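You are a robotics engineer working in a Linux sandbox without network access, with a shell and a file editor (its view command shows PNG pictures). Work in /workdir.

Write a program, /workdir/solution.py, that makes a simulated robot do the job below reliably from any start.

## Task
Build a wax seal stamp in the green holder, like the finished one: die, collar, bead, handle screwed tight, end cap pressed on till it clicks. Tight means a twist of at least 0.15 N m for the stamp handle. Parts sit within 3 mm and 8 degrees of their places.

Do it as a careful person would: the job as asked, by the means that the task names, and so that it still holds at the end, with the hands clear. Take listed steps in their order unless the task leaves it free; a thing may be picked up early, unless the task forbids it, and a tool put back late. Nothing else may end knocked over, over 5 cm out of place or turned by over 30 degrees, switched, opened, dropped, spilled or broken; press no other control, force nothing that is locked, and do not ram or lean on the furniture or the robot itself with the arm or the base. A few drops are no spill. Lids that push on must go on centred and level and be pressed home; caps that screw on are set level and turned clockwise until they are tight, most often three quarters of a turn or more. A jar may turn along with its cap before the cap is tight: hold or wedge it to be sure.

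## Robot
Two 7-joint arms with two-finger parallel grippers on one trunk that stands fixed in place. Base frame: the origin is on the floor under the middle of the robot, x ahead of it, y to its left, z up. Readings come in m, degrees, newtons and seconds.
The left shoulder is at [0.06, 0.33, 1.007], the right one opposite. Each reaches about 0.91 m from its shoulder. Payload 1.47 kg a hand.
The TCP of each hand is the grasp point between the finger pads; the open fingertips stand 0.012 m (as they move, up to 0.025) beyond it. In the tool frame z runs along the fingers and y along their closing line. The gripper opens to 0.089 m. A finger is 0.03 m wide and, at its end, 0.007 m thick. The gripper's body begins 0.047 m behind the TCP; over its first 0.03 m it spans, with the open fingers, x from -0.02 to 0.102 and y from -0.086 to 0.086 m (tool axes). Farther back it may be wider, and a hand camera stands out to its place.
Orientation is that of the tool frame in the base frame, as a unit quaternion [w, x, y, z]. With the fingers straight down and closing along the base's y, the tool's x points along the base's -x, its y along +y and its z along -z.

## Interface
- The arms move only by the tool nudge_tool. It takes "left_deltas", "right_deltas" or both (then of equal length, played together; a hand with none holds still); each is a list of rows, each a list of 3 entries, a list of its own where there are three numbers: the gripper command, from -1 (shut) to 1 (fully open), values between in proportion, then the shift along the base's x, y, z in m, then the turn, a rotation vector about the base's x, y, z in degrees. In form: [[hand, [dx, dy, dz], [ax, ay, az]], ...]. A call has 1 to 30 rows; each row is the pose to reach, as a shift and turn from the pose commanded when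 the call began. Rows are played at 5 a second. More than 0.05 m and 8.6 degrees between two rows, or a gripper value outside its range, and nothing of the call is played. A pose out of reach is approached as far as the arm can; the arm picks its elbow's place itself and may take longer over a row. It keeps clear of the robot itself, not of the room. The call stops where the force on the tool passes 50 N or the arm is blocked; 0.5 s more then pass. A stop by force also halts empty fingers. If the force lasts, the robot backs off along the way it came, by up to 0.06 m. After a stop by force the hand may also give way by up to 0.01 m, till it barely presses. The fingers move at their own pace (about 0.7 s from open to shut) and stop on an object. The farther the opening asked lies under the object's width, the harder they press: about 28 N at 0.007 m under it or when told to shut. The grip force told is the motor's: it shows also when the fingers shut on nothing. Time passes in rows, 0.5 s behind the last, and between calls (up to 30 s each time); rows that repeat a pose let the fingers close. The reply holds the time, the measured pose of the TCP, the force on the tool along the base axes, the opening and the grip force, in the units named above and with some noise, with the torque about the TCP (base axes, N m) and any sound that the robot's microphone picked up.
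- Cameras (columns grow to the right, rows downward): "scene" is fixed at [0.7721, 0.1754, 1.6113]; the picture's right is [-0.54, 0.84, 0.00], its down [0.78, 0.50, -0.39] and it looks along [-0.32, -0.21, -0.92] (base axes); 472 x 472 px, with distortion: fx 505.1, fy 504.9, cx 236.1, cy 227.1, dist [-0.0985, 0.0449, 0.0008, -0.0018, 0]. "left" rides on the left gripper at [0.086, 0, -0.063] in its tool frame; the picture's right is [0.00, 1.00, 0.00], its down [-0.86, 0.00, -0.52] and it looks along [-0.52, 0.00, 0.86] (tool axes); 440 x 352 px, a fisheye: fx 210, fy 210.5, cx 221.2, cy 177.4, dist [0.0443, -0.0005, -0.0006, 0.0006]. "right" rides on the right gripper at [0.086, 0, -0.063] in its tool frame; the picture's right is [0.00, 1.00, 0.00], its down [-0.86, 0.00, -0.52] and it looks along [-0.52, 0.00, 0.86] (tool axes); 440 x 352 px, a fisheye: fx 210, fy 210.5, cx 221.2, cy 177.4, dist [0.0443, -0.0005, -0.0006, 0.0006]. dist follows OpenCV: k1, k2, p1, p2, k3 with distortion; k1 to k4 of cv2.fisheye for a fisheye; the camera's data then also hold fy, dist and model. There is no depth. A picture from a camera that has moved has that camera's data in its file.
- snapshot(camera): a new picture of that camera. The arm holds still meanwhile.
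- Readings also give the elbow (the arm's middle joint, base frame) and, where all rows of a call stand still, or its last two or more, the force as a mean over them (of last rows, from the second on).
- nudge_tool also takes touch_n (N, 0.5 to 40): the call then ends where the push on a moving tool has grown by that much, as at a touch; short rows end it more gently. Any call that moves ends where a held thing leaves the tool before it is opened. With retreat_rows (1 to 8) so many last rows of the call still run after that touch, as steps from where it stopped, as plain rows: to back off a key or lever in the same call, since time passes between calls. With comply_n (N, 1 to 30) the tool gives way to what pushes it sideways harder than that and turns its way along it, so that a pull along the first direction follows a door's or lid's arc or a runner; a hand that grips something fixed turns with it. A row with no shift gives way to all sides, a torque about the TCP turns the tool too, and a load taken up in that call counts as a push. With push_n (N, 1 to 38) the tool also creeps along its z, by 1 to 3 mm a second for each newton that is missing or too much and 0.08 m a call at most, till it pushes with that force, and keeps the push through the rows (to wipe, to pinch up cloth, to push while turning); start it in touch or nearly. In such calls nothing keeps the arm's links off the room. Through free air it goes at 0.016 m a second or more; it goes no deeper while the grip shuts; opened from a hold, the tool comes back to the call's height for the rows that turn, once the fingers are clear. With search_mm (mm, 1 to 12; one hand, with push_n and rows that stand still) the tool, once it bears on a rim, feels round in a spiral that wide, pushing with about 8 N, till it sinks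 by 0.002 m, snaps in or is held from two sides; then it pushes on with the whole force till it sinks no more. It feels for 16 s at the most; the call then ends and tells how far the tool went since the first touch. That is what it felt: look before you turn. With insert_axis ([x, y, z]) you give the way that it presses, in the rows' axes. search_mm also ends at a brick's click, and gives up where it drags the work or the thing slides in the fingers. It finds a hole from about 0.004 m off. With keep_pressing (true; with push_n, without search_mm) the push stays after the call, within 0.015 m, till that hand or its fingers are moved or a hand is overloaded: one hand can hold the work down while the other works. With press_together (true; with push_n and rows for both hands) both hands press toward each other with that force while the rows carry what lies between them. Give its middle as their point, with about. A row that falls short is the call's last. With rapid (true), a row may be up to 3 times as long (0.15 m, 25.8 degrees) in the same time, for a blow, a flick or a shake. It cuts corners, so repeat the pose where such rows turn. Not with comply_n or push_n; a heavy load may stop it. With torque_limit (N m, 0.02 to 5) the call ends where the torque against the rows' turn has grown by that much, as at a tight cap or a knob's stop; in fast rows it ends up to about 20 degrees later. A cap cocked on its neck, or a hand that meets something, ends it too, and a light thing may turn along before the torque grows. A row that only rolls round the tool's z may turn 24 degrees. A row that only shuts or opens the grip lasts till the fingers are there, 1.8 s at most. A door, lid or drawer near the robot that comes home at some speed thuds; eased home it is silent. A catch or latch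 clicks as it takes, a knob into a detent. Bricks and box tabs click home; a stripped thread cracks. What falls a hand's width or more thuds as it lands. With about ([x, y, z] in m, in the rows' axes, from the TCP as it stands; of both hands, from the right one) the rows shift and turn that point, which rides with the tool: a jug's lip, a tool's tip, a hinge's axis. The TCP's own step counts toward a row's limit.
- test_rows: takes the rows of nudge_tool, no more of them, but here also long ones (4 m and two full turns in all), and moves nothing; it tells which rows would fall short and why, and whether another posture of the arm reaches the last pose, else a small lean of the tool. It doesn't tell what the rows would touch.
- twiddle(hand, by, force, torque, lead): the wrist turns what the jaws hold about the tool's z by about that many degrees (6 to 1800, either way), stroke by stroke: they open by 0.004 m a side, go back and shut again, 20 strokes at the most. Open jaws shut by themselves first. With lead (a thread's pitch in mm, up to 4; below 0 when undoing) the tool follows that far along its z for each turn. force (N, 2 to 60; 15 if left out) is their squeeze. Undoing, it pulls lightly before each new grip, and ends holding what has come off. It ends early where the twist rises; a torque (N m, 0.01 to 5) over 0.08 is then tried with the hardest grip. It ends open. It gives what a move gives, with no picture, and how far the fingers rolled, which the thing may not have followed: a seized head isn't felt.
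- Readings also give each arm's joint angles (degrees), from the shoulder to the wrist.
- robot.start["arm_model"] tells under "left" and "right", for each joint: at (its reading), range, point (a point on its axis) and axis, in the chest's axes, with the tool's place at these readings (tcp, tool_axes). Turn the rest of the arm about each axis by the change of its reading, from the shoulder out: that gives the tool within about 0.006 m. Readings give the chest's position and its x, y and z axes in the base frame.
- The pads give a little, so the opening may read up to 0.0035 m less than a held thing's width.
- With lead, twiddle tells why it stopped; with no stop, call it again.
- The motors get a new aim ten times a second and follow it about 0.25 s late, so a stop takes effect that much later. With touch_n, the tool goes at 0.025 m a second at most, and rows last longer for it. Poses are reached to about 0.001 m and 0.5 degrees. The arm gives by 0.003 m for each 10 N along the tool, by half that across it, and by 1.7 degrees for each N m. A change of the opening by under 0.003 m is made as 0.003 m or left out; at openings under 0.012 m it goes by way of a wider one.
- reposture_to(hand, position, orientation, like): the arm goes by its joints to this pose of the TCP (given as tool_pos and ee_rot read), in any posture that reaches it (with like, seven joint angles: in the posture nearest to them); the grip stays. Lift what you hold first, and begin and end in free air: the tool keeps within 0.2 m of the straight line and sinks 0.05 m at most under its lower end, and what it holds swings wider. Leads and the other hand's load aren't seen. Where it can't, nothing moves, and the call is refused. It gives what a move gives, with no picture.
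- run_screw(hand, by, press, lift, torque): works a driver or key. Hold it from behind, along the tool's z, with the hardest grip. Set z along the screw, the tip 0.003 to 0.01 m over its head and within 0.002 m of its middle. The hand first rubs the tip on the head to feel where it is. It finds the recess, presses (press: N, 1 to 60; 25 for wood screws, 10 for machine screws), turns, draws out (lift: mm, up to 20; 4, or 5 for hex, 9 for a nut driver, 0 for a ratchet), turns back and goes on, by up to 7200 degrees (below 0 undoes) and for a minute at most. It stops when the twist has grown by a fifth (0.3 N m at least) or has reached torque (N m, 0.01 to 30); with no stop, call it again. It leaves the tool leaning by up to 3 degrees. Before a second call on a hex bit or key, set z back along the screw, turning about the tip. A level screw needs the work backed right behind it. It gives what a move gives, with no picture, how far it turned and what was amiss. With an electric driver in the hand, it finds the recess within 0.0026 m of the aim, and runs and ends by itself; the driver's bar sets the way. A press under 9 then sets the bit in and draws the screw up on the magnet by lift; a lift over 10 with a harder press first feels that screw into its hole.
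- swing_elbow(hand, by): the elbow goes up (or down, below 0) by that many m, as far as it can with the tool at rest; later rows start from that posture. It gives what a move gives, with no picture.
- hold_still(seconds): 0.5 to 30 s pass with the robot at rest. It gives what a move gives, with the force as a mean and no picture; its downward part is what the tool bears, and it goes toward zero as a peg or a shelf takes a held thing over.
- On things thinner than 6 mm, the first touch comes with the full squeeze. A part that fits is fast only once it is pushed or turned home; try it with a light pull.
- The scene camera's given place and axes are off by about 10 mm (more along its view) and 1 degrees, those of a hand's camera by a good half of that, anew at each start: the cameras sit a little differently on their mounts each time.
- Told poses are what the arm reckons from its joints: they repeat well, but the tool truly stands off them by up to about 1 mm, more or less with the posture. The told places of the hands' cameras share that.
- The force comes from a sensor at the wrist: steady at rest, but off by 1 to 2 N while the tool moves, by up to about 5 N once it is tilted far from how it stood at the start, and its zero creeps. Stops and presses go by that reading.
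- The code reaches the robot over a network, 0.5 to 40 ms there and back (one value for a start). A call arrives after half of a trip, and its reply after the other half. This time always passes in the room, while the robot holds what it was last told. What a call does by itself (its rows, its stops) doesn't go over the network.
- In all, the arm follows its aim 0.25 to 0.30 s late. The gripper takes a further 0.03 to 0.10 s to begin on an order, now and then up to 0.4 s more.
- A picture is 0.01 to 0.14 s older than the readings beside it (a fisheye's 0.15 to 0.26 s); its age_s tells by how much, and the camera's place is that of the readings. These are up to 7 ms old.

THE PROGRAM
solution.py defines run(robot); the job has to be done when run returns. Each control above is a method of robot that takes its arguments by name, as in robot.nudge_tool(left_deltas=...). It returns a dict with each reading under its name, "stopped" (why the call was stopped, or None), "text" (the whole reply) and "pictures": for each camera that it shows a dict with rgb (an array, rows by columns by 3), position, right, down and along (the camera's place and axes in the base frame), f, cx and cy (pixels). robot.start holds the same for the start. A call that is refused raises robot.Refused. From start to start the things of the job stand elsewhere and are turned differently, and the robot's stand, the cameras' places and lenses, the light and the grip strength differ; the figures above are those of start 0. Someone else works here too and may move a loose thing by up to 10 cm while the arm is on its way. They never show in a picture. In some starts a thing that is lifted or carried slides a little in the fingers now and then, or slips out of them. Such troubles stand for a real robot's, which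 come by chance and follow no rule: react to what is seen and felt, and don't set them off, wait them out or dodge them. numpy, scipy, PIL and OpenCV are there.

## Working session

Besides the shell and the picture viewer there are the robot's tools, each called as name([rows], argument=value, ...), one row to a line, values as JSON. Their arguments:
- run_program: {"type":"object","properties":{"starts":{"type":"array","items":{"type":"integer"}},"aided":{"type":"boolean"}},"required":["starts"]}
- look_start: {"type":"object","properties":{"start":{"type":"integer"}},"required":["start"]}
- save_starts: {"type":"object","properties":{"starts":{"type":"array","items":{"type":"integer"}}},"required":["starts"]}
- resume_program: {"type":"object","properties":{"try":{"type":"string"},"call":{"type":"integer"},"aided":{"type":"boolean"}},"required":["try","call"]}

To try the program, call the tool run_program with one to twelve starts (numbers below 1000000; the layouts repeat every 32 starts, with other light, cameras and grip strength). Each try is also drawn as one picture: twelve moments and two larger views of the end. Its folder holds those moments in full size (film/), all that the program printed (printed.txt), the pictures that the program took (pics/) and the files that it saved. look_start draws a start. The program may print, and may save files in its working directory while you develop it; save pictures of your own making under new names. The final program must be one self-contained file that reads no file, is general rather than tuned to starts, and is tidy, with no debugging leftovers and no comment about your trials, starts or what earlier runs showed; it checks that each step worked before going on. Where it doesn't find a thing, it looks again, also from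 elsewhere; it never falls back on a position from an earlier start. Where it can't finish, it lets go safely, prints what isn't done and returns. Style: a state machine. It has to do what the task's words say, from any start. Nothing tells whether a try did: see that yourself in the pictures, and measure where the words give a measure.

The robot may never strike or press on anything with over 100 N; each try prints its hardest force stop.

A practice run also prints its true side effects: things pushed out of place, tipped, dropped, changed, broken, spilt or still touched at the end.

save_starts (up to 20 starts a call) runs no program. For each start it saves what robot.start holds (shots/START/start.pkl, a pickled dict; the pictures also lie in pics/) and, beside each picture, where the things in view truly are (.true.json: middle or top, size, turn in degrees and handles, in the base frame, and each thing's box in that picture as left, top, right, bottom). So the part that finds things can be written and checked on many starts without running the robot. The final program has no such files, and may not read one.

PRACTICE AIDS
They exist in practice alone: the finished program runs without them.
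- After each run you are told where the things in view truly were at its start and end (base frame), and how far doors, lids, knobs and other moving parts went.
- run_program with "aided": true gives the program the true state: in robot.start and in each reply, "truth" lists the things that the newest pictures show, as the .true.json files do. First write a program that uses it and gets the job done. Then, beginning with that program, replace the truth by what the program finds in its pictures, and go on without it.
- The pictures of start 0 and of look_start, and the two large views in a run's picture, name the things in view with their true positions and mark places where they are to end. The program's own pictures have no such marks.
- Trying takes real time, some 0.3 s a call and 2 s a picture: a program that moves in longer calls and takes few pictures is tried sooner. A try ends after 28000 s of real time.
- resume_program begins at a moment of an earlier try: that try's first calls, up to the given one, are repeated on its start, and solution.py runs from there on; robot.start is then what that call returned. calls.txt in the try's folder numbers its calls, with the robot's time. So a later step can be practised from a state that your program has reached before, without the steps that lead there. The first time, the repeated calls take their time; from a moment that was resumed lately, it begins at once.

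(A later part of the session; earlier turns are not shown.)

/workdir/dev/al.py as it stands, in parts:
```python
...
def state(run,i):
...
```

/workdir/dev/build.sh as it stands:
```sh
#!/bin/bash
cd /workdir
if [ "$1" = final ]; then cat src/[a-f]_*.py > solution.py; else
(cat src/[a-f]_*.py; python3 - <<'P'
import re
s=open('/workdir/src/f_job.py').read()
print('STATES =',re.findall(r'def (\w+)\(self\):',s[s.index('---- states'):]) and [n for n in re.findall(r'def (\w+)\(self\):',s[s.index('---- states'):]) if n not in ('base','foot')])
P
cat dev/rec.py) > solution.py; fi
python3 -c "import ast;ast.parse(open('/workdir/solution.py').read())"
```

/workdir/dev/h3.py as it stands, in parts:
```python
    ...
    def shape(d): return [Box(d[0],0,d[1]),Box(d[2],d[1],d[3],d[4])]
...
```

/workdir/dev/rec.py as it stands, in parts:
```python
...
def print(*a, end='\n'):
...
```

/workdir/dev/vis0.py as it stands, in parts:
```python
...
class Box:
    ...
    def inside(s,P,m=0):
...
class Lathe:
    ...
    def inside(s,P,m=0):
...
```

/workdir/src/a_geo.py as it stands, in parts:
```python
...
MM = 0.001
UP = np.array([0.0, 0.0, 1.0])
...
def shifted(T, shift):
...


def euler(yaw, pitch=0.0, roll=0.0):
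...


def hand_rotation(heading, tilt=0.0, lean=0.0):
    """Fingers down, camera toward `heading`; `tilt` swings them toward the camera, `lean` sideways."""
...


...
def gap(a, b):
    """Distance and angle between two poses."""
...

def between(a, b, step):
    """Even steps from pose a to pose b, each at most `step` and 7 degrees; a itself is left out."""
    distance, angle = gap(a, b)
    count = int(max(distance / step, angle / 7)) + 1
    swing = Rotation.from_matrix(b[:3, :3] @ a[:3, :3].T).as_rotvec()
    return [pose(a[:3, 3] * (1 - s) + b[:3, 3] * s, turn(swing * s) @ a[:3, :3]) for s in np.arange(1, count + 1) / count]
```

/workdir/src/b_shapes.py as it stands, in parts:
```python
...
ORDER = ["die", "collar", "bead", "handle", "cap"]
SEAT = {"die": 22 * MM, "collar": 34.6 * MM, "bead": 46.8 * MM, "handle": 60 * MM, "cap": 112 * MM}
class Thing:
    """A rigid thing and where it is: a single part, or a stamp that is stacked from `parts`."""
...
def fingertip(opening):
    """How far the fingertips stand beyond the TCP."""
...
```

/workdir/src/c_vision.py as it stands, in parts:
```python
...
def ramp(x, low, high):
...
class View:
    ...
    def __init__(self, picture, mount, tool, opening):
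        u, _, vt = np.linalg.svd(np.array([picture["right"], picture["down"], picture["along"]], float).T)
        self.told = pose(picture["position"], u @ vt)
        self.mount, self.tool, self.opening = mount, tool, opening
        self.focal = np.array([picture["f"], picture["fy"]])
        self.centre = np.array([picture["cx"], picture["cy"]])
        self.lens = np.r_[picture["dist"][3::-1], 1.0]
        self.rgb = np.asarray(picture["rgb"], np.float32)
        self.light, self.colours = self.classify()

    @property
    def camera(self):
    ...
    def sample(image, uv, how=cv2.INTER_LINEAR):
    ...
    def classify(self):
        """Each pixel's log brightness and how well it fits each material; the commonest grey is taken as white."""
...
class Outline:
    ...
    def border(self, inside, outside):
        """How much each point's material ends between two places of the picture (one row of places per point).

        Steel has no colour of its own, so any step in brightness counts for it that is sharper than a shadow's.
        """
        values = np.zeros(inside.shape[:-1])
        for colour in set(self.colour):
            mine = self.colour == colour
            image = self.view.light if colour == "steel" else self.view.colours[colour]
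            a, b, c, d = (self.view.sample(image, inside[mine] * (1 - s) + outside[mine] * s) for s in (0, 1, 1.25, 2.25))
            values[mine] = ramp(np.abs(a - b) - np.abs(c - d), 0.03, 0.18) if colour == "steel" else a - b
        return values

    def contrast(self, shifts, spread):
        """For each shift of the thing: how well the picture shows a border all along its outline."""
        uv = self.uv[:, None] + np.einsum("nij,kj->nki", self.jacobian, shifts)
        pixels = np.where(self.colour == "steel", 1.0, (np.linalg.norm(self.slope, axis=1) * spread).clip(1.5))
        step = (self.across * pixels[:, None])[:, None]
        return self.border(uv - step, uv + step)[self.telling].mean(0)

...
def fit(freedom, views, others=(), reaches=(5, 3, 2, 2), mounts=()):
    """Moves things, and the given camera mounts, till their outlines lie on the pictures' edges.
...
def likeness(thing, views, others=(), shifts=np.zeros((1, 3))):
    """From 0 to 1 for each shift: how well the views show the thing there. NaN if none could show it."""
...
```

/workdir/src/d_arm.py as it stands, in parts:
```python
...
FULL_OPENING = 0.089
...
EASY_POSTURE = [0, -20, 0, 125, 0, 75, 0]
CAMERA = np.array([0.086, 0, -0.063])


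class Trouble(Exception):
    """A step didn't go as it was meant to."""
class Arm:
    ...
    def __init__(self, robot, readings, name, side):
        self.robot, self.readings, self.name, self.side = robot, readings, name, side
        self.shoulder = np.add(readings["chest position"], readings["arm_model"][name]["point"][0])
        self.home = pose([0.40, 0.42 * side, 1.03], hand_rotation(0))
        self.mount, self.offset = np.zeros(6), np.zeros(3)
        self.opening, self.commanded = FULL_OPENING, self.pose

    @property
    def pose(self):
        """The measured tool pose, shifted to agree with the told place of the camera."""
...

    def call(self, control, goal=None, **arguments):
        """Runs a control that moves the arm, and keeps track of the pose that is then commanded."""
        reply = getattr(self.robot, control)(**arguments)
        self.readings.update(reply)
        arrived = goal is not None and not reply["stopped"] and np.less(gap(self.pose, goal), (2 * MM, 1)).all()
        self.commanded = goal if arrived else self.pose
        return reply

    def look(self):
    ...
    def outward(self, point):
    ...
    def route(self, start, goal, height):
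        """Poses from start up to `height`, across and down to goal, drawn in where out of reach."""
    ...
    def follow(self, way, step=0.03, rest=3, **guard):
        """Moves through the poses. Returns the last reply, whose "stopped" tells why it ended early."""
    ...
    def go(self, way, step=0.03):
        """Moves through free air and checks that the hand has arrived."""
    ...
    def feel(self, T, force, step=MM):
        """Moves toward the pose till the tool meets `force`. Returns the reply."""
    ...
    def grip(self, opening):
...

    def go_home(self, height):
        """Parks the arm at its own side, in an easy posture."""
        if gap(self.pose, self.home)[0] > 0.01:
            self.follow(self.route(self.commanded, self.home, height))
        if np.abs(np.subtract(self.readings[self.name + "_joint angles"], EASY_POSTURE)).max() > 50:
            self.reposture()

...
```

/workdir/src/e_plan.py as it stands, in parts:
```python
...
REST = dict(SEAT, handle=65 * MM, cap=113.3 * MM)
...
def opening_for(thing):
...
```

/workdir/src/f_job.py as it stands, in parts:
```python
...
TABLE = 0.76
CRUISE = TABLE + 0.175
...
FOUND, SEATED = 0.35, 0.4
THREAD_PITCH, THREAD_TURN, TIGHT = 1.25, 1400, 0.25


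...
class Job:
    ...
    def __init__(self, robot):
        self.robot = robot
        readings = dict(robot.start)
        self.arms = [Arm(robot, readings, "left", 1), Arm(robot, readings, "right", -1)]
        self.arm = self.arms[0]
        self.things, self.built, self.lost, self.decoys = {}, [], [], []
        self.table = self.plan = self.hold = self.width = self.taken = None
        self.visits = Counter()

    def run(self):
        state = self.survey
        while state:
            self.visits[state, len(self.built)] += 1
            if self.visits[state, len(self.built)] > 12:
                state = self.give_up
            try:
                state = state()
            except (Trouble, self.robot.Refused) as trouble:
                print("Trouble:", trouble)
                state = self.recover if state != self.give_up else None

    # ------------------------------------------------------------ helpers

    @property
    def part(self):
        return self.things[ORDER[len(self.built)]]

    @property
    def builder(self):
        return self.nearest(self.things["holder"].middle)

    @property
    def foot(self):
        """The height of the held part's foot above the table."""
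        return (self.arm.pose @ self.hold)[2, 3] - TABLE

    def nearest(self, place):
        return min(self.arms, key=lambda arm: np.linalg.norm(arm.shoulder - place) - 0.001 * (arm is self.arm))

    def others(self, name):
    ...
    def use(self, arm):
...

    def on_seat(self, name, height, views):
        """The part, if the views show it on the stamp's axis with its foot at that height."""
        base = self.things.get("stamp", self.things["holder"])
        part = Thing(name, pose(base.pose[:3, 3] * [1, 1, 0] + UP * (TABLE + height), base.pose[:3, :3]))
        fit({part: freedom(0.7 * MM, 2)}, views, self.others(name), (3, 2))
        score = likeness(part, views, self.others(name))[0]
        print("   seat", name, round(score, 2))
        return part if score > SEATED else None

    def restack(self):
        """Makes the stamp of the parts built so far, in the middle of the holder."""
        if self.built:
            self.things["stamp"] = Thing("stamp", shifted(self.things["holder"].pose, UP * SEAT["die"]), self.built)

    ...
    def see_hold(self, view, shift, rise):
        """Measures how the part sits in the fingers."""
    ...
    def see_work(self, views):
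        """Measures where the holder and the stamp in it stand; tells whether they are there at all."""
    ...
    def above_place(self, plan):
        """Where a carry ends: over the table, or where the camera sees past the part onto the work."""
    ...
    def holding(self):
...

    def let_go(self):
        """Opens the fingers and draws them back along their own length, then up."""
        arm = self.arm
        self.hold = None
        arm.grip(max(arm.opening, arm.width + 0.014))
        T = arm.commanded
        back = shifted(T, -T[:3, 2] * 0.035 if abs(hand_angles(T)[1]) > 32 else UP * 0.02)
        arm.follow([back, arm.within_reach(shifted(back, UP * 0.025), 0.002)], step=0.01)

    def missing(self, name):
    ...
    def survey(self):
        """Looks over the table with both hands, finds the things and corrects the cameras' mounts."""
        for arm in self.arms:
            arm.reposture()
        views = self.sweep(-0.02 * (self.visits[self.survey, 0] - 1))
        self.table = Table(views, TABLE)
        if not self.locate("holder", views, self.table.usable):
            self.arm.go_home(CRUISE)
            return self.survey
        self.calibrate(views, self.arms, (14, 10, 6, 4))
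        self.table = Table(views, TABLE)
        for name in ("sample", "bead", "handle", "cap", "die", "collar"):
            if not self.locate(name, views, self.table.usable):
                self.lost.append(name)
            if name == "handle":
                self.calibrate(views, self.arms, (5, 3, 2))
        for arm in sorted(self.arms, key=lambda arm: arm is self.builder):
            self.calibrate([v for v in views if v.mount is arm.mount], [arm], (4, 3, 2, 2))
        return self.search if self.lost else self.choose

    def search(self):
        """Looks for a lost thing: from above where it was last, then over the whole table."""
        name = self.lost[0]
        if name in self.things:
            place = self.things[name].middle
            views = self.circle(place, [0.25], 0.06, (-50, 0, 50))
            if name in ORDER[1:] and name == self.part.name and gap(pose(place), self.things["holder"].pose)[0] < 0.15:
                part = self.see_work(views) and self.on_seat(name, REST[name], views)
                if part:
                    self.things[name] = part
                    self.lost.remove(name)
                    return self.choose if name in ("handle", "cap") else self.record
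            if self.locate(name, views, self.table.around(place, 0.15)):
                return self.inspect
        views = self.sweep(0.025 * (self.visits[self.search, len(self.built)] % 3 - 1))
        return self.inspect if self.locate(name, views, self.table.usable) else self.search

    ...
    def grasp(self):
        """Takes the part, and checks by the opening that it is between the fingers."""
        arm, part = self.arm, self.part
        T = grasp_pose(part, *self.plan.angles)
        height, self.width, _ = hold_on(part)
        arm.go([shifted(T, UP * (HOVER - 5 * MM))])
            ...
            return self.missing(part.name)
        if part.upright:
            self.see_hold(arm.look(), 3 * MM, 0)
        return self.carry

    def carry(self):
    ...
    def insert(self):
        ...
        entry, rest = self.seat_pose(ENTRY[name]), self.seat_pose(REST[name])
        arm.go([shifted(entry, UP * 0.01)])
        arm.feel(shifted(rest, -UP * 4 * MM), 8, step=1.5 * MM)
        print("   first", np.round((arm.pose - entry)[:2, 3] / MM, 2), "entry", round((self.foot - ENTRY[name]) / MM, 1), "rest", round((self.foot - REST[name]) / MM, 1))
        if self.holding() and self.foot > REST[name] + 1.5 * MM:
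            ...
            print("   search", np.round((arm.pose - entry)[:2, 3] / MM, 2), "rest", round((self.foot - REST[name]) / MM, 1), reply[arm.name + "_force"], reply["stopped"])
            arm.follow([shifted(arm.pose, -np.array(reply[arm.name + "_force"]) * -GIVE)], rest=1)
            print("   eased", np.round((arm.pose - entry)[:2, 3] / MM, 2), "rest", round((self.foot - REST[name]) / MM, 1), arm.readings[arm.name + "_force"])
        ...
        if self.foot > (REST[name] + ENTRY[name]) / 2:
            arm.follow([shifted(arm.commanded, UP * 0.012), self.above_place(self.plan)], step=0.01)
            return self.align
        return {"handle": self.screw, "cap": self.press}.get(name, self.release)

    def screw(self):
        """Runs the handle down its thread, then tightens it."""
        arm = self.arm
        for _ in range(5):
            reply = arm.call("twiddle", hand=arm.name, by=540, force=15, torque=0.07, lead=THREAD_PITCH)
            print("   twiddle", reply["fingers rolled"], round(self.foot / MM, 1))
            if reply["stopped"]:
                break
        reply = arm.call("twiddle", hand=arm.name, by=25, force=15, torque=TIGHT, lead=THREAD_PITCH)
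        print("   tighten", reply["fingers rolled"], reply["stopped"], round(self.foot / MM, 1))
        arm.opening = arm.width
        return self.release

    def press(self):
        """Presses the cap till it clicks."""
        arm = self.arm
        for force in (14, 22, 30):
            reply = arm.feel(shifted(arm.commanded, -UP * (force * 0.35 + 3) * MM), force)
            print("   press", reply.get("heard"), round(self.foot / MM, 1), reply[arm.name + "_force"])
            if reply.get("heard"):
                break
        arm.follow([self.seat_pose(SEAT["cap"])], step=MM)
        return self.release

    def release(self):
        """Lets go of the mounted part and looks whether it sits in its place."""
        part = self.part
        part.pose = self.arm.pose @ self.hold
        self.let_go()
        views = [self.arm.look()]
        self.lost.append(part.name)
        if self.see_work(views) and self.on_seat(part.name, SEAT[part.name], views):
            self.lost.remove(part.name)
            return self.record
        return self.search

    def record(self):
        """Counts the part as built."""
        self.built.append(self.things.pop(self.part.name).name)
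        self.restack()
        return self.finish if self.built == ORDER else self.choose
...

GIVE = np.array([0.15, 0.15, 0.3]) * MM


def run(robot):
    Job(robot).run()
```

View /workdir/dev/v.png

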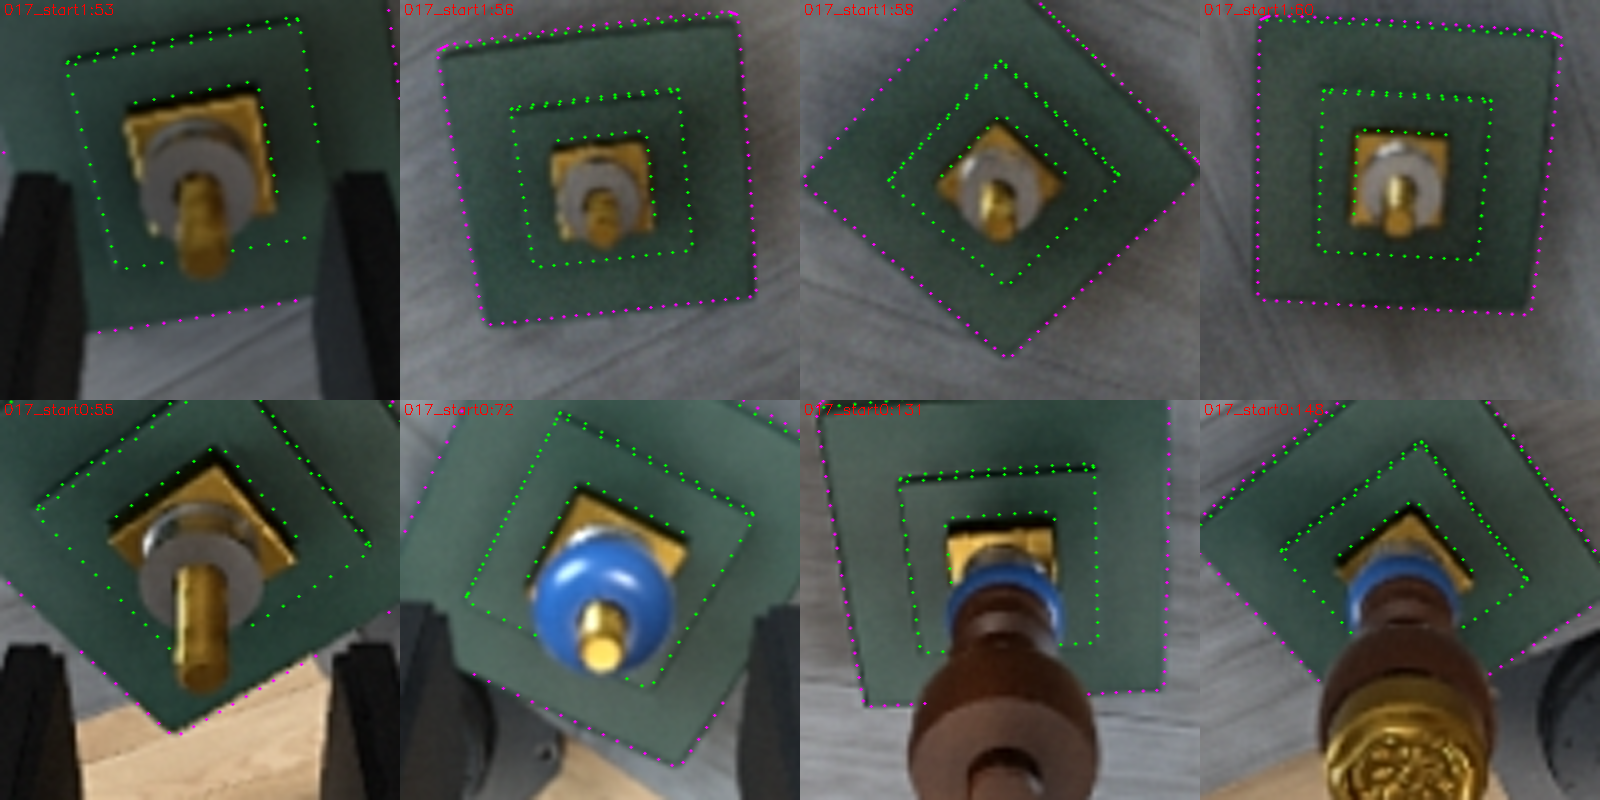

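```bash
cd /workdir; python3 - <<'E'
s=open('src/c_vision.py').read()
old=s[s.index("        Steel has no colour of its own"):s.index("    def contrast(")]
new='''        Steel has no colour of its own: what counts for it is a step in brightness that is sharper than a
        shadow's, or the beginning of the brass or green beneath it.
        """
        values, view = np.zeros(inside.shape[:-1]), self.view
        for colour in set(self.colour):
            mine = self.colour == colour
            inner, outer = inside[mine], outside[mine]
            if colour == "steel":
                a, b, c, d = (view.sample(view.light, inner * (1 - s) + outer * s) for s in (0, 1, 1.25, 2.25))
                beneath = view.sample(view.colours["beneath"], outer) - view.sample(view.colours["beneath"], inner)
                values[mine] = np.maximum(ramp(np.abs(a - b) - np.abs(c - d), 0.03, 0.18), beneath)
            else:
                values[mine] = view.sample(view.colours[colour], inner) - view.sample(view.colours[colour], outer)
        return values

'''
s=s.replace(old,new)
s=s.replace('''        self.light, self.colours = self.classify()
''','''        self.light, self.colours = self.classify()
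        self.colours["beneath"] = np.maximum(self.colours["brass"], self.colours["green"])
''')
open('src/c_vision.py','w').write(s)
E
cat > dev/seat.py <<'E'
from env import *
from al import state
def freedom(shift, yaw=0.0, rise=0.0): return np.diag([shift, shift, rise, 0, 0, np.radians(yaw)])
for run in sys.argv[1:]:
    log=pickle.load(open(f'/workdir/runs/{run}/log.pkl','rb')); out=[]
    for i,(n,kw,r) in enumerate(log):
        if n=='snapshot' and r['job']['state']=='release':
            v,T,J,x=state(run,i); k=len(J['built']); h=T['holder']; fit({h:freedom(.01,10)},[v],[h],(6,4,3,2))
            sc=[]
            for kk in (k,k+1):
                if kk>4: continue
                name=ORDER[kk]; others=[h]
                if kk: others.append(Thing('stamp',shifted(h.pose,UP*SEAT['die']),ORDER[:kk]))
                p=Thing(name,shifted(h.pose,UP*SEAT[name])); fit({p:freedom(.7*MM,2)},[v],others,(3,2)); sc.append('%.2f'%likeness(p,[v],others)[0])
            out.append(ORDER[k]+' '+'/'.join(sc))
    print(run,' | '.join(out))
E
cd dev; python3 seat.py 017_start0 017_start1 015_start1 015_start2 015_start3 015_start4
```

```text
017_start0 die 0.85/0.11 | collar 0.80/0.00 | bead 0.89/-0.00 | handle 0.89/0.00 | cap 0.96
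017_start1 die 0.76/0.23 | collar 0.84/0.00
015_start1 die 0.71/0.23 | collar 0.64/0.00 | bead 0.90/0.00
015_start2 die 0.82/0.23 | collar 0.79/0.00 | bead 0.90/-0.04 | handle 0.92/0.00 | cap 0.89
015_start3 die 0.75/0.24 | collar 0.75/0.00 | bead 0.90/0.00 | handle 0.88/0.00 | cap 0.94
015_start4 die 0.50/0.15 | collar 0.64/0.00 | bead 0.94/-0.04 | handle 0.76/0.00 | cap 0.76
```

```bash
cd /workdir; python3 - <<'E'
import pickle,glob,re,collections
C=collections.Counter(); H=collections.Counter()
for f in sorted(glob.glob('runs/*/log.pkl')):
    try: log=pickle.load(open(f,'rb'))
    except Exception as e: continue
    for e in log:
        n,kw,r=e[:3]
        if r.get('stopped'): C[n,re.sub(r'[\d.]+','#',r['stopped'])]+=1
        if r.get('heard'): H[repr(r['heard'])]+=1
for k,v in C.items(): print(v,k)
print(H)
log=pickle.load(open('runs/017_start0/log.pkl','rb'))
for i in (125,127,128): print(log[i][0],log[i][1],log[i][2]['text'][:1200],'\n')
E
```

```text
11 ('nudge_tool', "stopped in row # (left hand): the force on the tool changed by as much as was asked; the commanded pose now lies on the row's line, as far along as the tool got")
2 ('nudge_tool', 'stopped in row # (left hand): the held thing left the tool; the commanded pose is now the measured one')
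13 ('nudge_tool', "stopped in row # (right hand): the force on the tool changed by as much as was asked; the commanded pose now lies on the row's line, as far along as the tool got")
2 ('nudge_tool', 'stopped in row # (right hand): the held thing left the tool; the commanded pose is now the measured one')
8 ('twiddle', 'the twist at the wrist rose to the torque asked for')
2 ('nudge_tool', 'stopped in row # (left hand): it sank and bears again, or is held from two sides; the commanded pose is now the measured one')
Counter({"'snap'": 4, "'thud, thud'": 1})
twiddle {'hand': 'left', 'by': 540, 'force': 15, 'torque': 0.07, 'lead': 1.25} clock: 354.4
left_tool_pos: [0.5743, 0.0854, 0.8758]
left_ee_rot: [-0.004, 0.976, -0.219, 0.003]
left_force: [-0.1, -0.2, 0.2]
left_mean force: [-0.04, -0.08, 0.24]
left_wrist_torque: [0.02, -0.01, 0.01]
left_grip_width: 0.0472
left_grasp_force: 0.0
left_joint angles: [27.6, 23.9, -2.2, 100.9, 0.5, 55.0, 0.0]
left_elbow: [0.2091, 0.2551, 1.2538]
right_tool_pos: [0.3987, -0.4185, 1.0294]
right_ee_rot: [0.004, 1.0, 0.003, -0.001]
right_force: [-0.2, -0.1, 0.0]
right_mean force: [-0.18, -0.06, -0.02]
right_wrist_torque: [0.01, -0.02, -0.01]
right_grip_width: 0.0888
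right_grasp_force: 0.0
right_joint angles: [-41.9, -27.5, 22.5, 130.6, 10.1, 75.2, -24.6]
right_elbow: [0.005, -0.2531, 1.2888]
chest position: [0.0001, -0.0001, 1.007]
chest axes: [[1.0, 0.0, 0.0], [0.0, 1.0, 0.0], [0.0, 0.0, 1.0]]
fingers rolled: 540.0
strokes: 5 

twiddle {'hand': 'left', 'by': 540, 'force': 15, 'torque': 0.07, 'lead': 1.25} clock: 421.6
left_tool_pos: [0.573, 0.0843, 0.8739]
left_ee_rot: [0.004, -0.234, 0.972, 0.003]
left_force: [0.2, -0.5, 0.3]
left_mean force: [0.02, -0.36, 0.24]
left_wrist_torque: [0.06, 0.03, 0.01]
left_grip_width: 0.0472
left_grasp_force: 0.0
left_joint angles: [0.9, 26.9, 29.0, 100.6, -15.9, 56.4, -116.8]
left_elbow: [0.2329, 0.302, 1.248]
right_tool_pos: [0.3987, -0.4185, 1.0294]
right_ee_rot: [0.004, 1.0, 0.003, -0.001]
right_force: [-0.3, 0.3, 0.1]
right_mean force: [-0.24, 0.38, 0.17]
right_wrist_torque: [-0.05, -0.07, -0.01]
right_grip_width: 0.0888
right_grasp_force: 0.0
right_joint angles: [-41.8, -27.5, 22.4, 130.6, 10.1, 75.2, -24.6]
right_elbow: [0.0051, -0.2539, 1.2888]
chest position: [0.0001, -0.0001, 1.007]
chest axes: [[1.0, 0.0, 0.0], [0.0, 1.0, 0.0], [0.0, 0.0, 1.0]]
fingers rolled: 318.0
strokes: 4
stopped: the twist at the wrist rose to the torque asked for 

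twiddle {'hand': 'left', 'by': 25, 'force': 15, 'torque': 0.25, 'lead': 1.25} clock: 434.3
left_tool_pos: [0.5734, 0.0847, 0.874]
left_ee_rot: [0.004, -0.076, 0.997, 0.002]
left_force: [0.0, -0.3, 0.0]
left_mean force: [0.07, -0.26, 0.06]
left_wrist_torque: [0.04, 0.0, 0.01]
left_grip_width: 0.0468
left_grasp_force: 0.1
left_joint angles: [-1.9, 27.6, 32.2, 100.6, -17.7, 56.6, -134.1]
left_elbow: [0.236, 0.308, 1.2461]
right_tool_pos: [0.3987, -0.4185, 1.0294]
right_ee_rot: [0.004, 1.0, 0.003, -0.001]
right_force: [-0.3, 0.3, 0.2]
right_mean force: [-0.21, 0.38, 0.16]
right_wrist_torque: [-0.04, -0.06, -0.01]
right_grip_width: 0.0888
right_grasp_force: 0.0
right_joint angles: [-41.8, -27.5, 22.4, 130.6, 10.1, 75.2, -24.6]
right_elbow: [0.0051, -0.2539, 1.2888]
chest position: [0.0001, -0.0001, 1.007]
chest axes: [[1.0, 0.0, 0.0], [0.0, 1.0, 0.0], [0.0, 0.0, 1.0]]
fingers rolled: 8.0
strokes: 2
stopped: the twist at the wrist rose to the torque asked for 
```

```bash
cd /workdir; python3 - <<'E'
s=open('src/d_arm.py').read()
s=s.replace('''        self.opening, self.commanded = FULL_OPENING, self.pose

''','''        self.opening, self.commanded, self.sounds = FULL_OPENING, self.pose, ""

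''')
s=s.replace('''        self.readings.update(reply)
        arrived''','''        self.readings.update(reply)
        self.sounds += reply.get("heard") or ""
        arrived''')
s=s.replace('''    def go_home(self, height):''','''    def twiddle(self, degrees, torque):
        """Turns the handle on its thread. Returns how far, and whether the twist rose to `torque`."""
        reply = self.call("twiddle", hand=self.name, by=degrees, force=15, torque=torque,
                          lead=float(np.copysign(THREAD_PITCH, degrees)))
        self.opening = self.width
        print("   twiddle", degrees, torque, reply["fingers rolled"], bool(reply["stopped"]), round(self.pose[2, 3], 4))
        return reply["fingers rolled"], "twist" in (reply["stopped"] or "")

    def go_home(self, height):''')
s=s.replace('''CAMERA = np.array([0.086, 0, -0.063])
''','''CAMERA = np.array([0.086, 0, -0.063])
GIVE = np.array([0.15, 0.15, 0.3]) * MM
THREAD_PITCH = 1.25
''')
open('src/d_arm.py','w').write(s)

s=open('src/f_job.py').read()
s=s.replace('''THREAD_PITCH, THREAD_TURN, TIGHT = 1.25, 1400, 0.25
''','''THREAD_TURN, SNUG, TIGHT = 1100, 0.07, 0.25
PATIENCE = 12
''')
s=s.replace('''GIVE = np.array([0.15, 0.15, 0.3]) * MM


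def run''','''def run''')
s=s.replace('''        self.visits = Counter()

    def run(self):
        state = self.survey
        while state:
            self.visits[state, len(self.built)] += 1
            if self.visits[state, len(self.built)] > 12:
                state = self.give_up
            try:
                state = state()
            except (Trouble, self.robot.Refused) as trouble:
                print("Trouble:", trouble)
                state = self.recover if state != self.give_up else None
''','''        self.turned, self.fastened = 0.0, False
        self.visits = Counter()

    def run(self):
        state = self.survey
        while state:
            self.visits[state, len(self.built)] += 1
            if max(self.visits.values()) > PATIENCE and state not in (self.put_back, self.carry, self.set_down):
                state = self.give_up
            try:
                state = state()
            except (Trouble, self.robot.Refused) as trouble:
                print("Trouble:", trouble)
                state = self.recover if state != self.give_up else None
        left = ORDER[len(self.built):]
        print("Not done: " + ", ".join(left) if left else "The stamp is built.")
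''')
s=s.replace('''    def nearest(self, place):''','''    def tries(self, state):
        return self.visits[state, len(self.built)]

    def nearest(self, place):''')
s=s.replace("(self.visits[self.survey, 0] - 1)","(self.tries(self.survey) - 1)")
s=s.replace("self.visits[self.search, len(self.built)] % 3","self.tries(self.search) % 3")
s=s.replace('''                part = self.see_work(views) and self.on_seat(name, REST[name], views)
                if part:
                    self.things[name] = part
                    self.lost.remove(name)
                    return self.choose if name in ("handle", "cap") else self.record
''','''                if self.see_work(views) and self.on_seat(views):
                    return self.record
''')
s=s.replace('''            if name in ORDER[1:] and name == self.part.name and gap(pose(place), self.things["holder"].pose)[0] < 0.15:
''','''            if name == ORDER[len(self.built)] and gap(pose(place), self.things["holder"].pose)[0] < 0.15:
''')
old=s[s.index("    def on_seat("):s.index("    def restack(")]
s=s.replace(old,'''    def on_seat(self, views):
        """Whether the views show the next part on the stamp's axis; if so, it is no longer lost."""
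        name, base = self.part.name, self.things.get("stamp", self.things["holder"]).pose
        height = SEAT[name] if self.fastened else REST[name]
        part = Thing(name, pose(base[:3, 3] * [1, 1, 0] + UP * (TABLE + height), base[:3, :3]))
        fit({part: freedom(0.7 * MM, 2)}, views, self.others(name), (3, 2))
        score = likeness(part, views, self.others(name))[0]
        print("   seat", name, round(score, 2))
        if score > SEATED:
            self.things[name] = part
            self.lost.remove(name)
        return score > SEATED

''')
s=s.replace('''        if part.upright:
            self.see_hold(arm.look(), 3 * MM, 0)
        return self.carry
''','''        if part.name == "handle" and self.foot > SEAT["bead"]:
            return self.screw
        if part.upright:
            self.see_hold(arm.look(), 3 * MM, 0)
        return self.carry
''')
s=s.replace('''        arm.go([shifted(entry, UP * 0.01)])
''','''        arm.go([shifted(entry, UP * 0.01)])
        arm.sounds = ""
''')
s=s.replace("shifted(arm.pose, -np.array(reply[arm.name + \"_force\"]) * -GIVE)","shifted(arm.pose, GIVE * reply[arm.name + \"_force\"])")
s=s.replace('''            arm.follow([shifted(arm.commanded, UP * 0.012), self.above_place(self.plan)], step=0.01)
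            return self.align
''','''            arm.follow([shifted(arm.commanded, UP * 0.012), self.above_place(self.plan)], step=0.01)
            return self.align if self.tries(self.insert) % 2 else self.put_back
''')
old=s[s.index("    def screw(self):"):s.index("def run(robot)")]
s=s.replace(old,'''    def screw(self):
        """Runs the handle down its thread till the twist rises."""
        self.hold = None
        for _ in range(4):
            degrees, snug = self.arm.twiddle(540, SNUG)
            self.turned += degrees
            if snug:
                return self.tighten
        return self.release

    def tighten(self):
        """Tightens the handle; if the twist won't rise, it bears down so that the holder can't turn along."""
        arm = self.arm
        degrees, tight = arm.twiddle(18, TIGHT)
        self.turned += degrees
        if not tight:
            arm.grip(0)
            onward = pose(arm.commanded[:3, 3], euler(-20) @ arm.commanded[:3, :3])
            way = [T for T in between(arm.commanded, onward, 1, 2)]
            reply = arm.follow(way, push_n=15, torque_limit=TIGHT)
            print("   bear", reply["stopped"], reply[arm.name + "_force"], reply[arm.name + "_wrist_torque"])
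            tight = "torque" in (reply["stopped"] or "")
            arm.grip(arm.width + 0.014)
        if not tight:
            return self.screw
        self.fastened = self.turned > THREAD_TURN
        return self.release if self.fastened else self.back_off

    def back_off(self):
        """Undoes a handle that has bound before the end of its thread, and starts it anew."""
        self.arm.twiddle(-(self.turned + 180), 2 * TIGHT)
        self.turned = 0.0
        return self.screw

    def click(self, forces):
        """Pushes down with each force in turn till the cap clicks."""
        arm, start = self.arm, self.arm.commanded
        for force in forces:
            if "snap" not in arm.sounds:
                reply = arm.feel(shifted(start, -UP * (force * GIVE[2] + 9 * MM)), force)
                print("   press", force, reply.get("heard"), round(arm.pose[2, 3], 4), reply[arm.name + "_force"])
        self.fastened = "snap" in arm.sounds

    def press(self):
        """Presses the cap on while holding it."""
        self.click((14, 22))
        self.arm.follow([shifted(self.arm.pose, GIVE * self.arm.readings[self.arm.name + "_force"] * UP)], step=MM)
        return self.release

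    def push_home(self):
        """Presses a cap that lies loose on the handle with the shut fingertips."""
        self.use(self.builder)
        arm, top = self.arm, self.part.middle + UP * (self.part.height / 2 + fingertip(0))
        T = pose(top, hand_rotation(arm.outward(top)))
        arm.opening = 0.0
        arm.go(arm.route(arm.commanded, shifted(T, UP * 0.02), CRUISE))
        arm.feel(shifted(T, -UP * 0.005), 4)
        arm.sounds = ""
        self.click((14, 22, 34))
        arm.follow([shifted(T, UP * 0.02)], step=0.005)
        arm.opening = opening_for(self.part)
        return self.release

    def release(self):
        """Lets go of the mounted part and looks whether it sits in its place."""
        part = self.part
        part.pose = shifted(self.things["holder"].pose, UP * REST[part.name])
        self.let_go()
        views = [self.arm.look()]
        self.lost.append(part.name)
        return self.record if self.see_work(views) and self.on_seat(views) else self.search

    def record(self):
        """Counts a part on its seat as built, once it is fastened."""
        name = self.part.name
        if name in ("handle", "cap") and not self.fastened:
            return self.choose if name == "handle" else self.push_home
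        self.built.append(self.things.pop(name).name)
        self.fastened = False
        self.restack()
        return self.park if self.built == ORDER else self.choose

    def recover(self):
        """After a move that failed: puts back what is held, parks the arm and looks again."""
        if self.can_put_back():
            return self.put_back
        self.park()
        if not self.things:
            return self.survey
        return None if self.built == ORDER else self.missing(ORDER[len(self.built)])

    def give_up(self):
        return self.put_back if self.can_put_back() else self.park()

    def park(self):
        """Lets go, after lowering what is still held, and takes the hand out of the way."""
        if self.holding():
            self.arm.feel(shifted(self.arm.commanded, -UP * (self.foot + 0.005)), 2, step=4 * MM)
        self.let_go()
        self.arm.go_home(CRUISE)


''')
s=s.replace('''    def let_go(self):''','''    def can_put_back(self):
        return self.holding() and self.plan.place is not self.taken

    def let_go(self):''')
s=s.replace("way = [T for T in between(arm.commanded, onward, 1, 2)]\n            reply = arm.follow(way,","reply = arm.follow(between(arm.commanded, onward, 1, 2),")
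open('src/f_job.py','w').write(s)
s=open('src/a_geo.py').read()
s=s.replace('''def between(a, b, step):
    """Even steps from pose a to pose b, each at most `step` and 7 degrees; a itself is left out."""''','''def between(a, b, step, degrees=7):
    """Even steps from pose a to pose b, each at most `step` and `degrees`; a itself is left out."""''').replace("angle / 7))","angle / degrees))")
open('src/a_geo.py','w').write(s)
E
grep -n "def follow" -A 20 src/d_arm.py | head -30; sed -i "s/if n not in ('base','foot')/if n not in ('click',)/" dev/build.sh; dev/build.sh
```

```text
94:    def follow(self, way, step=0.03, rest=3, **guard):
95-        """Moves through the poses. Returns the last reply, whose "stopped" tells why it ended early."""
96-        poses, here, heading = [], self.commanded, np.zeros(3)
97-        for T in way:
98-            course = T[:3, 3] - here[:3, 3]
99-            if poses and unit(course) @ heading < 0.7:
100-                poses.append(here)
101-            poses += between(here, T, step)
102-            here, heading = T, unit(course)
103-        poses += [here] * rest
104-        while poses:
105-            count = len(poses) if len(poses) <= 30 else min(30, len(poses) - rest - 1)
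106-            if np.any(np.greater(gap(self.commanded, poses[0]), (0.045, 8.4))):
107-                raise Trouble("the %s arm fell short of its way" % self.name)
108-            reply = self.call("nudge_tool", poses[count - 1], **self.rows(poses[:count]), **guard)
109-            poses = [] if reply["stopped"] else poses[count:]
110-        return reply
111-
112-    def go(self, way, step=0.03):
113-        """Moves through free air and checks that the hand has arrived."""
114-        reply = self.follow(way, step)
```

```bash
cd /workdir; python3 - <<'E'
s=open('src/d_arm.py').read()
s=s.replace('''GIVE = np.array([0.15, 0.15, 0.3]) * MM
''','''SIDE_GIVE = np.array([0.15, 0.15, 0]) * MM
''')
s=s.replace('''    def call(self, control''','''    @property
    def force(self):
        return np.array(self.readings[self.name + "_force"])

    def call(self, control''')
open('src/d_arm.py','w').write(s)
s=open('src/f_job.py').read()
s=s.replace('shifted(arm.pose, GIVE * reply[arm.name + "_force"])','shifted(arm.pose, SIDE_GIVE * arm.force)')
old=s[s.index("    def click("):s.index("    def push_home(")]
s=s.replace(old,'''    def press(self):
        """Pushes the cap down, harder step by step, till it clicks."""
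        arm = self.arm
        for _ in range(4):
            if "snap" not in arm.sounds and arm.force[2] < 28:
                arm.feel(shifted(arm.commanded, -UP * 5 * MM), 10)
                print("   press", arm.sounds, round(arm.pose[2, 3], 4), arm.force)
        self.fastened = "snap" in arm.sounds
        arm.follow([shifted(arm.commanded, UP * (arm.pose - arm.commanded)[2, 3])], step=MM)
        return self.release

''')
old=s[s.index("    def push_home("):s.index("    def release(")]
s=s.replace(old,'''    def push_home(self):
        """Sets the shut fingertips on a cap that lies loose on the handle."""
        self.use(self.builder)
        arm, top = self.arm, self.part.middle + UP * (self.part.height / 2 + fingertip(0))
        T = pose(top, hand_rotation(arm.outward(top)))
        arm.opening = 0.0
        arm.go(arm.route(arm.commanded, shifted(T, UP * 0.015), CRUISE))
        arm.feel(shifted(T, -UP * 0.005), 4)
        arm.sounds = ""
        return self.press

''')
s=s.replace('''        self.hold = None
        arm.grip(max(arm.opening, arm.width + 0.014))
        T = arm.commanded
''','''        if self.hold is not None:
            arm.grip(max(arm.opening, arm.width + 0.014))
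        self.hold, T = None, arm.commanded
        arm.opening = max(arm.opening, 0.002)
''')
s=s.replace("        arm.opening = max(arm.opening, 0.002)\n","")
s=s.replace('''        self.let_go()
        views = [self.arm.look()]
''','''        self.let_go()
        if self.arm.opening < opening_for(part) / 2:
            self.arm.grip(opening_for(part))
        views = [self.arm.look()]
''')
open('src/f_job.py','w').write(s)
E
sed -i "s/if n not in ('click',)/if n not in ('x',)/" dev/build.sh; dev/build.sh; grep -n "def let_go" -A 12 src/f_job.py
```

```text
198:    def let_go(self):
199-        """Opens the fingers and draws them back along their own length, then up."""
200-        arm = self.arm
201-        if self.hold is not None:
202-            arm.grip(max(arm.opening, arm.width + 0.014))
203-        self.hold, T = None, arm.commanded
204-        back = shifted(T, -T[:3, 2] * 0.035 if abs(hand_angles(T)[1]) > 32 else UP * 0.02)
205-        arm.follow([back, arm.within_reach(shifted(back, UP * 0.025), 0.002)], step=0.01)
206-
207-    def missing(self, name):
208-        if name not in self.lost:
209-            self.lost.append(name)
210-        return self.search if self.hold is None else self.put_back
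```

```bash
cd /workdir; python3 - <<'E'
s=open('src/f_job.py').read()
s=s.replace('''        if self.hold is not None:
            arm.grip(max(arm.opening, arm.width + 0.014))
        self.hold, T = None, arm.commanded
''','''        self.hold = None
        arm.grip(max(arm.opening, arm.width + 0.014))
        T = arm.commanded
''')
s=s.replace('''        self.let_go()
        if self.arm.opening < opening_for(part) / 2:
            self.arm.grip(opening_for(part))
''','''        self.arm.opening = opening_for(part)
        self.let_go()
''')
open('src/f_job.py','w').write(s)
E
dev/build.sh
cat > dev/sm.py <<'E'
import sys,glob,re
for f in sorted(glob.glob('/workdir/runs/%s_start*/trace.txt'%sys.argv[1]),key=lambda f:int(re.search(r'start(\d+)',f)[1])):
    L=open(f).read().split('\n'); st=[l.split()[-1] for l in L if l.startswith('[')]
    ab=dict(survey='S',choose='c',approach='a',grasp='g',carry='y',align='l',insert='i',release='r',record='| ',set_down='d',inspect='n',screw='w',tighten='t',press='p',park='.')
    print(f.split('/')[-2],''.join(ab.get(s,'<%s>'%s) for s in st),L[-2][:60])
    for l in L:
        m=re.search(r'(find \w+|near|seat \w+) (\S+)',l)
        low=m and not float(m[2])>=0.5
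        if low or re.search(r'Trouble|stopped|left the|heard thud|bear |test:|Error|search \[|eased|rough 0.0[0-4]',l): print('     ',l[:170])
E
```

```text
(no output)
```

run_program(starts=[1,13,10,18,7,21,30,5], aided=true)

```text
start 1: the program ran to its end; ended at 742 s after 269 calls; force stops 0; side effects: none; picture: runs/018_start1/film.png
truly, at the start (base frame, m): die holder middle [0.691, -0.096, 0.773], turned 67.0 degrees; square bee die middle [0.69, -0.186, 0.784], turned -4.0 degrees; stamp collar middle [0.735, 0.062, 0.766], turned 43.0 degrees; porcelain bead middle [0.61, 0.177, 0.766], turned 165.0 degrees; stamp handle middle [0.621, -0.249, 0.775], turned 140.0 degrees; brass end cap middle [0.678, 0.033, 0.766], turned -95.0 degrees; finished seal stamp middle [0.69, -0.265, 0.811], turned -100.0 degrees
truly, at the end (base frame, m): die holder middle [0.691, -0.096, 0.773], turned 67.0 degrees; square bee die middle [0.691, -0.096, 0.806], turned 68.0 degrees; stamp collar middle [0.695, 0.013, 0.77], turned -63.0 degrees; porcelain bead middle [0.61, 0.177, 0.766], turned 165.0 degrees; stamp handle middle [0.621, -0.249, 0.775], turned 140.0 degrees; brass end cap middle [0.678, 0.033, 0.766], turned -95.0 degrees; finished seal stamp middle [0.69, -0.265, 0.811], turned -100.0 degrees
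truly, parts that move: red diamond book cover turns from 0 (shut) to 178 (open) degrees: -0 at the start, -0 to -0 on the way, -0 at the end; top check of the blue pad turns from 0 (shut) to 170 (open) degrees: -0 at the start, -0 to -0 on the way, -0 at the end; top check of the purple pad turns from 0 (shut) to 170 (open) degrees: -0 at the start, -0 to -0 on the way, -0 at the end
Not done: collar, bead, handle, cap

start 13: the program ran to its end; ended at 749 s after 227 calls; force stops 0; side effects: none; picture: runs/018_start13/film.png
truly, at the start (base frame, m): die holder middle [0.687, 0.004, 0.773], turned 149.0 degrees; square bee die middle [0.527, -0.162, 0.784], turned 65.0 degrees; stamp collar middle [0.589, -0.107, 0.766], turned -141.0 degrees; porcelain bead middle [0.713, 0.138, 0.766], turned -131.0 degrees; stamp handle middle [0.571, 0.012, 0.775], turned -87.0 degrees; brass end cap middle [0.536, 0.138, 0.766], turned 149.0 degrees; finished seal stamp middle [0.64, -0.165, 0.811], turned -100.0 degrees
truly, at the end (base frame, m): die holder middle [0.687, 0.004, 0.773], turned 149.0 degrees; square bee die middle [0.687, 0.003, 0.806], turned 59.0 degrees; porcelain bead middle [0.688, 0.003, 0.813], turned -143.0 degrees; stamp handle middle [0.687, 0.003, 0.849], turned -167.0 degrees; brass end cap middle [0.535, 0.136, 0.766], turned 147.0 degrees; finished seal stamp middle [0.64, -0.165, 0.811], turned -100.0 degrees
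truly, parts that move: top check of the blue pad turns from 0 (shut) to 170 (open) degrees: -0 at the start, -0 to -0 on the way, -0 at the end; top check of the purple pad turns from 0 (shut) to 170 (open) degrees: -0 at the start, -0 to -0 on the way, -0 at the end; black album cover turns from 0 (shut) to 178 (open) degrees: -0 at the start, -0 to -0 on the way, -0 at the end
Not done: cap

start 10: the program ran to its end; ended at 453 s after 139 calls; force stops 0; side effects: none; picture: runs/018_start10/film.png
truly, at the start (base frame, m): die holder middle [0.685, -0.019, 0.773], turned 92.0 degrees; square bee die middle [0.566, -0.054, 0.784], turned 51.0 degrees; stamp collar middle [0.56, -0.142, 0.766], turned -173.0 degrees; porcelain bead middle [0.552, -0.285, 0.766], turned -169.0 degrees; stamp handle middle [0.756, -0.136, 0.775], turned -74.0 degrees; brass end cap middle [0.688, -0.183, 0.766], turned 177.0 degrees; finished seal stamp middle [0.69, -0.265, 0.811], turned -100.0 degrees
truly, at the end (base frame, m): die holder middle [0.685, -0.019, 0.773], turned 91.0 degrees; square bee die middle [0.685, -0.019, 0.806], turned 91.0 degrees; stamp collar middle [0.685, -0.018, 0.801], turned -169.0 degrees; porcelain bead middle [0.685, -0.019, 0.813], turned -119.0 degrees; stamp handle middle [0.685, -0.019, 0.849], turned -165.0 degrees; brass end cap middle [0.685, -0.019, 0.878], turned -111.0 degrees; finished seal stamp middle [0.69, -0.265, 0.811], turned -100.0 degrees
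truly, parts that move: red diamond book cover turns from 0 (shut) to 178 (open) degrees: -0 at the start, -0 to -0 on the way, -0 at the end; top check of the blue pad turns from 0 (shut) to 170 (open) degrees: -0 at the start, -0 to -0 on the way, -0 at the end; top check of the purple pad turns from 0 (shut) to 170 (open) degrees: -0 at the start, -0 to -0 on the way, -0 at the end; black album cover turns from 0 (shut) to 178 (open) degrees: -0 at the start, -0 to -0 on the way, -0 at the end
The stamp is built.

start 18: the program ran to its end; ended at 484 s after 147 calls; force stops 0; side effects: none; picture: runs/018_start18/film.png
truly, at the start (base frame, m): die holder middle [0.691, -0.032, 0.773], turned -137.0 degrees; square bee die middle [0.562, -0.003, 0.784], turned 3.0 degrees; stamp collar middle [0.561, 0.084, 0.766], turned -35.0 degrees; porcelain bead middle [0.63, -0.261, 0.766], turned -65.0 degrees; stamp handle middle [0.651, -0.157, 0.775], turned 57.0 degrees; brass end cap middle [0.569, -0.163, 0.766], turned -36.0 degrees
truly, at the end (base frame, m): die holder middle [0.691, -0.032, 0.773], turned -137.0 degrees; square bee die middle [0.691, -0.032, 0.806], turned -48.0 degrees; stamp collar middle [0.691, -0.031, 0.801], turned -46.0 degrees; porcelain bead middle [0.691, -0.032, 0.813], turned -51.0 degrees; stamp handle middle [0.691, -0.032, 0.849], turned 74.0 degrees; brass end cap middle [0.691, -0.032, 0.878], turned -31.0 degrees; finished seal stamp middle [0.69, -0.315, 0.811], turned -100.0 degrees
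truly, parts that move: red diamond book cover turns from 0 (shut) to 178 (open) degrees: -0 at the start, -0 to -0 on the way, -0 at the end; top check of the blue pad turns from 0 (shut) to 170 (open) degrees: -0 at the start, -0 to -0 on the way, -0 at the end; top check of the purple pad turns from 0 (shut) to 170 (open) degrees: -0 at the start, -0 to -0 on the way, -0 at the end
The stamp is built.

start 7: the program ran to its end; ended at 713 s after 256 calls; force stops 0; side effects: none; picture: runs/018_start7/film.png
truly, at the start (base frame, m): die holder middle [0.715, 0.124, 0.773], turned -71.0 degrees; square bee die middle [0.619, 0.118, 0.784], turned 156.0 degrees; stamp collar middle [0.544, 0.068, 0.766], turned -30.0 degrees; porcelain bead middle [0.543, 0.015, 0.766], turned -117.0 degrees; stamp handle middle [0.771, 0.003, 0.775], turned 107.0 degrees; brass end cap middle [0.63, 0.234, 0.766], turned -129.0 degrees; finished seal stamp middle [0.69, -0.015, 0.811], turned -100.0 degrees
truly, at the end (base frame, m): die holder middle [0.715, 0.124, 0.773], turned -71.0 degrees; square bee die middle [0.716, 0.124, 0.806], turned -161.0 degrees; stamp collar middle [0.716, 0.123, 0.801], turned 18.0 degrees; porcelain bead middle [0.716, 0.123, 0.813], turned -100.0 degrees; stamp handle middle [0.771, 0.003, 0.775], turned 107.0 degrees; brass end cap middle [0.63, 0.234, 0.766], turned -129.0 degrees
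truly, parts that move: black album cover turns from 0 (shut) to 178 (open) degrees: -0 at the start, -0 to -0 on the way, -0 at the end; top check of the blue pad turns from 0 (shut) to 170 (open) degrees: -0 at the start, -0 to -0 on the way, -0 at the end; top check of the purple pad turns from 0 (shut) to 170 (open) degrees: -0 at the start, -0 to -0 on the way, -0 at the end
Not done: handle, cap

start 21: the program ran to its end; ended at 516 s after 148 calls; force stops 0; side effects: none; picture: runs/018_start21/film.png
truly, at the start (base frame, m): die holder middle [0.6, -0.06, 0.773], turned 77.0 degrees; square bee die middle [0.705, -0.091, 0.784], turned -167.0 degrees; stamp collar middle [0.559, -0.178, 0.766], turned -138.0 degrees; porcelain bead middle [0.62, 0.149, 0.766], turned -148.0 degrees; stamp handle middle [0.754, -0.017, 0.775], turned -74.0 degrees; brass end cap middle [0.614, 0.063, 0.766], turned -98.0 degrees; finished seal stamp middle [0.69, -0.165, 0.811], turned -100.0 degrees
truly, at the end (base frame, m): die holder middle [0.599, -0.06, 0.773], turned 70.0 degrees; square bee die middle [0.599, -0.06, 0.806], turned -109.0 degrees; stamp collar middle [0.6, -0.059, 0.801], turned -136.0 degrees; porcelain bead middle [0.6, -0.06, 0.813], turned -171.0 degrees; stamp handle middle [0.599, -0.06, 0.849], turned 114.0 degrees; brass end cap middle [0.599, -0.06, 0.878], turned -108.0 degrees; finished seal stamp middle [0.69, -0.165, 0.811], turned -100.0 degrees
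truly, parts that move: top check of the blue pad turns from 0 (shut) to 170 (open) degrees: -0 at the start, -0 to -0 on the way, -0 at the end; top check of the purple pad turns from 0 (shut) to 170 (open) degrees: -0 at the start, -0 to -0 on the way, -0 at the end; black album cover turns from 0 (shut) to 178 (open) degrees: -0 at the start, -0 to -0 on the way, -0 at the end
The stamp is built.

start 30: the program ran to its end; ended at 1074 s after 437 calls; force stops 0; side effects: ss handle on the floor; picture: runs/018_start30/film.png
truly, at the start (base frame, m): die holder middle [0.643, -0.051, 0.773], turned 12.0 degrees; square bee die middle [0.56, 0.035, 0.784], turned 155.0 degrees; stamp collar middle [0.63, 0.046, 0.766], turned 75.0 degrees; porcelain bead middle [0.684, 0.161, 0.766], turned 4.0 degrees; stamp handle middle [0.783, -0.061, 0.775], turned -174.0 degrees; brass end cap middle [0.6, -0.173, 0.766], turned 7.0 degrees; finished seal stamp middle [0.69, -0.265, 0.811], turned -100.0 degrees
truly, at the end (base frame, m): die holder middle [0.643, -0.051, 0.773], turned 12.0 degrees; square bee die middle [0.643, -0.051, 0.806], turned -168.0 degrees; stamp collar middle [0.644, -0.051, 0.801], turned 79.0 degrees; porcelain bead middle [0.644, -0.051, 0.813], turned -17.0 degrees; brass end cap middle [0.6, -0.173, 0.766], turned 7.0 degrees; finished seal stamp middle [0.69, -0.265, 0.811], turned -100.0 degrees
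truly, parts that move: red diamond book cover turns from 0 (shut) to 178 (open) degrees: -0 at the start, -0 to -0 on the way, -0 at the end; top check of the blue pad turns from 0 (shut) to 170 (open) degrees: -0 at the start, -0 to -0 on the way, -0 at the end; black album cover turns from 0 (shut) to 178 (open) degrees: -0 at the start, -0 to -0 on the way, -0 at the end; top check of the purple pad turns from 0 (shut) to 170 (open) degrees: -0 at the start, -0 to -0 on the way, -0 at the end
Not done: handle, cap

start 5: the program ran to its end; ended at 475 s after 168 calls; force stops 0; side effects: none; picture: runs/018_start5/film.png
truly, at the start (base frame, m): die holder middle [0.668, -0.024, 0.773], turned 69.0 degrees; square bee die middle [0.647, 0.084, 0.784], turned -77.0 degrees; stamp collar middle [0.611, -0.14, 0.766], turned 47.0 degrees; porcelain bead middle [0.616, 0.153, 0.766], turned -175.0 degrees; stamp handle middle [0.68, -0.13, 0.775], turned -54.0 degrees; brass end cap middle [0.686, 0.134, 0.766], turned -66.0 degrees; finished seal stamp middle [0.69, -0.215, 0.811], turned -100.0 degrees
truly, at the end (base frame, m): die holder middle [0.668, -0.024, 0.773], turned 69.0 degrees; square bee die middle [0.668, -0.024, 0.806], turned -110.0 degrees; porcelain bead middle [0.669, -0.024, 0.813], turned 174.0 degrees; stamp handle middle [0.668, -0.024, 0.849], turned -165.0 degrees; brass end cap middle [0.668, -0.024, 0.878], turned -79.0 degrees; finished seal stamp middle [0.69, -0.215, 0.811], turned -100.0 degrees
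truly, parts that move: top check of the blue pad turns from 0 (shut) to 170 (open) degrees: -0 at the start, -0 to -0 on the way, -0 at the end; top check of the purple pad turns from 0 (shut) to 170 (open) degrees: -0 at the start, -0 to -0 on the way, -0 at the end
The stamp is built.
```

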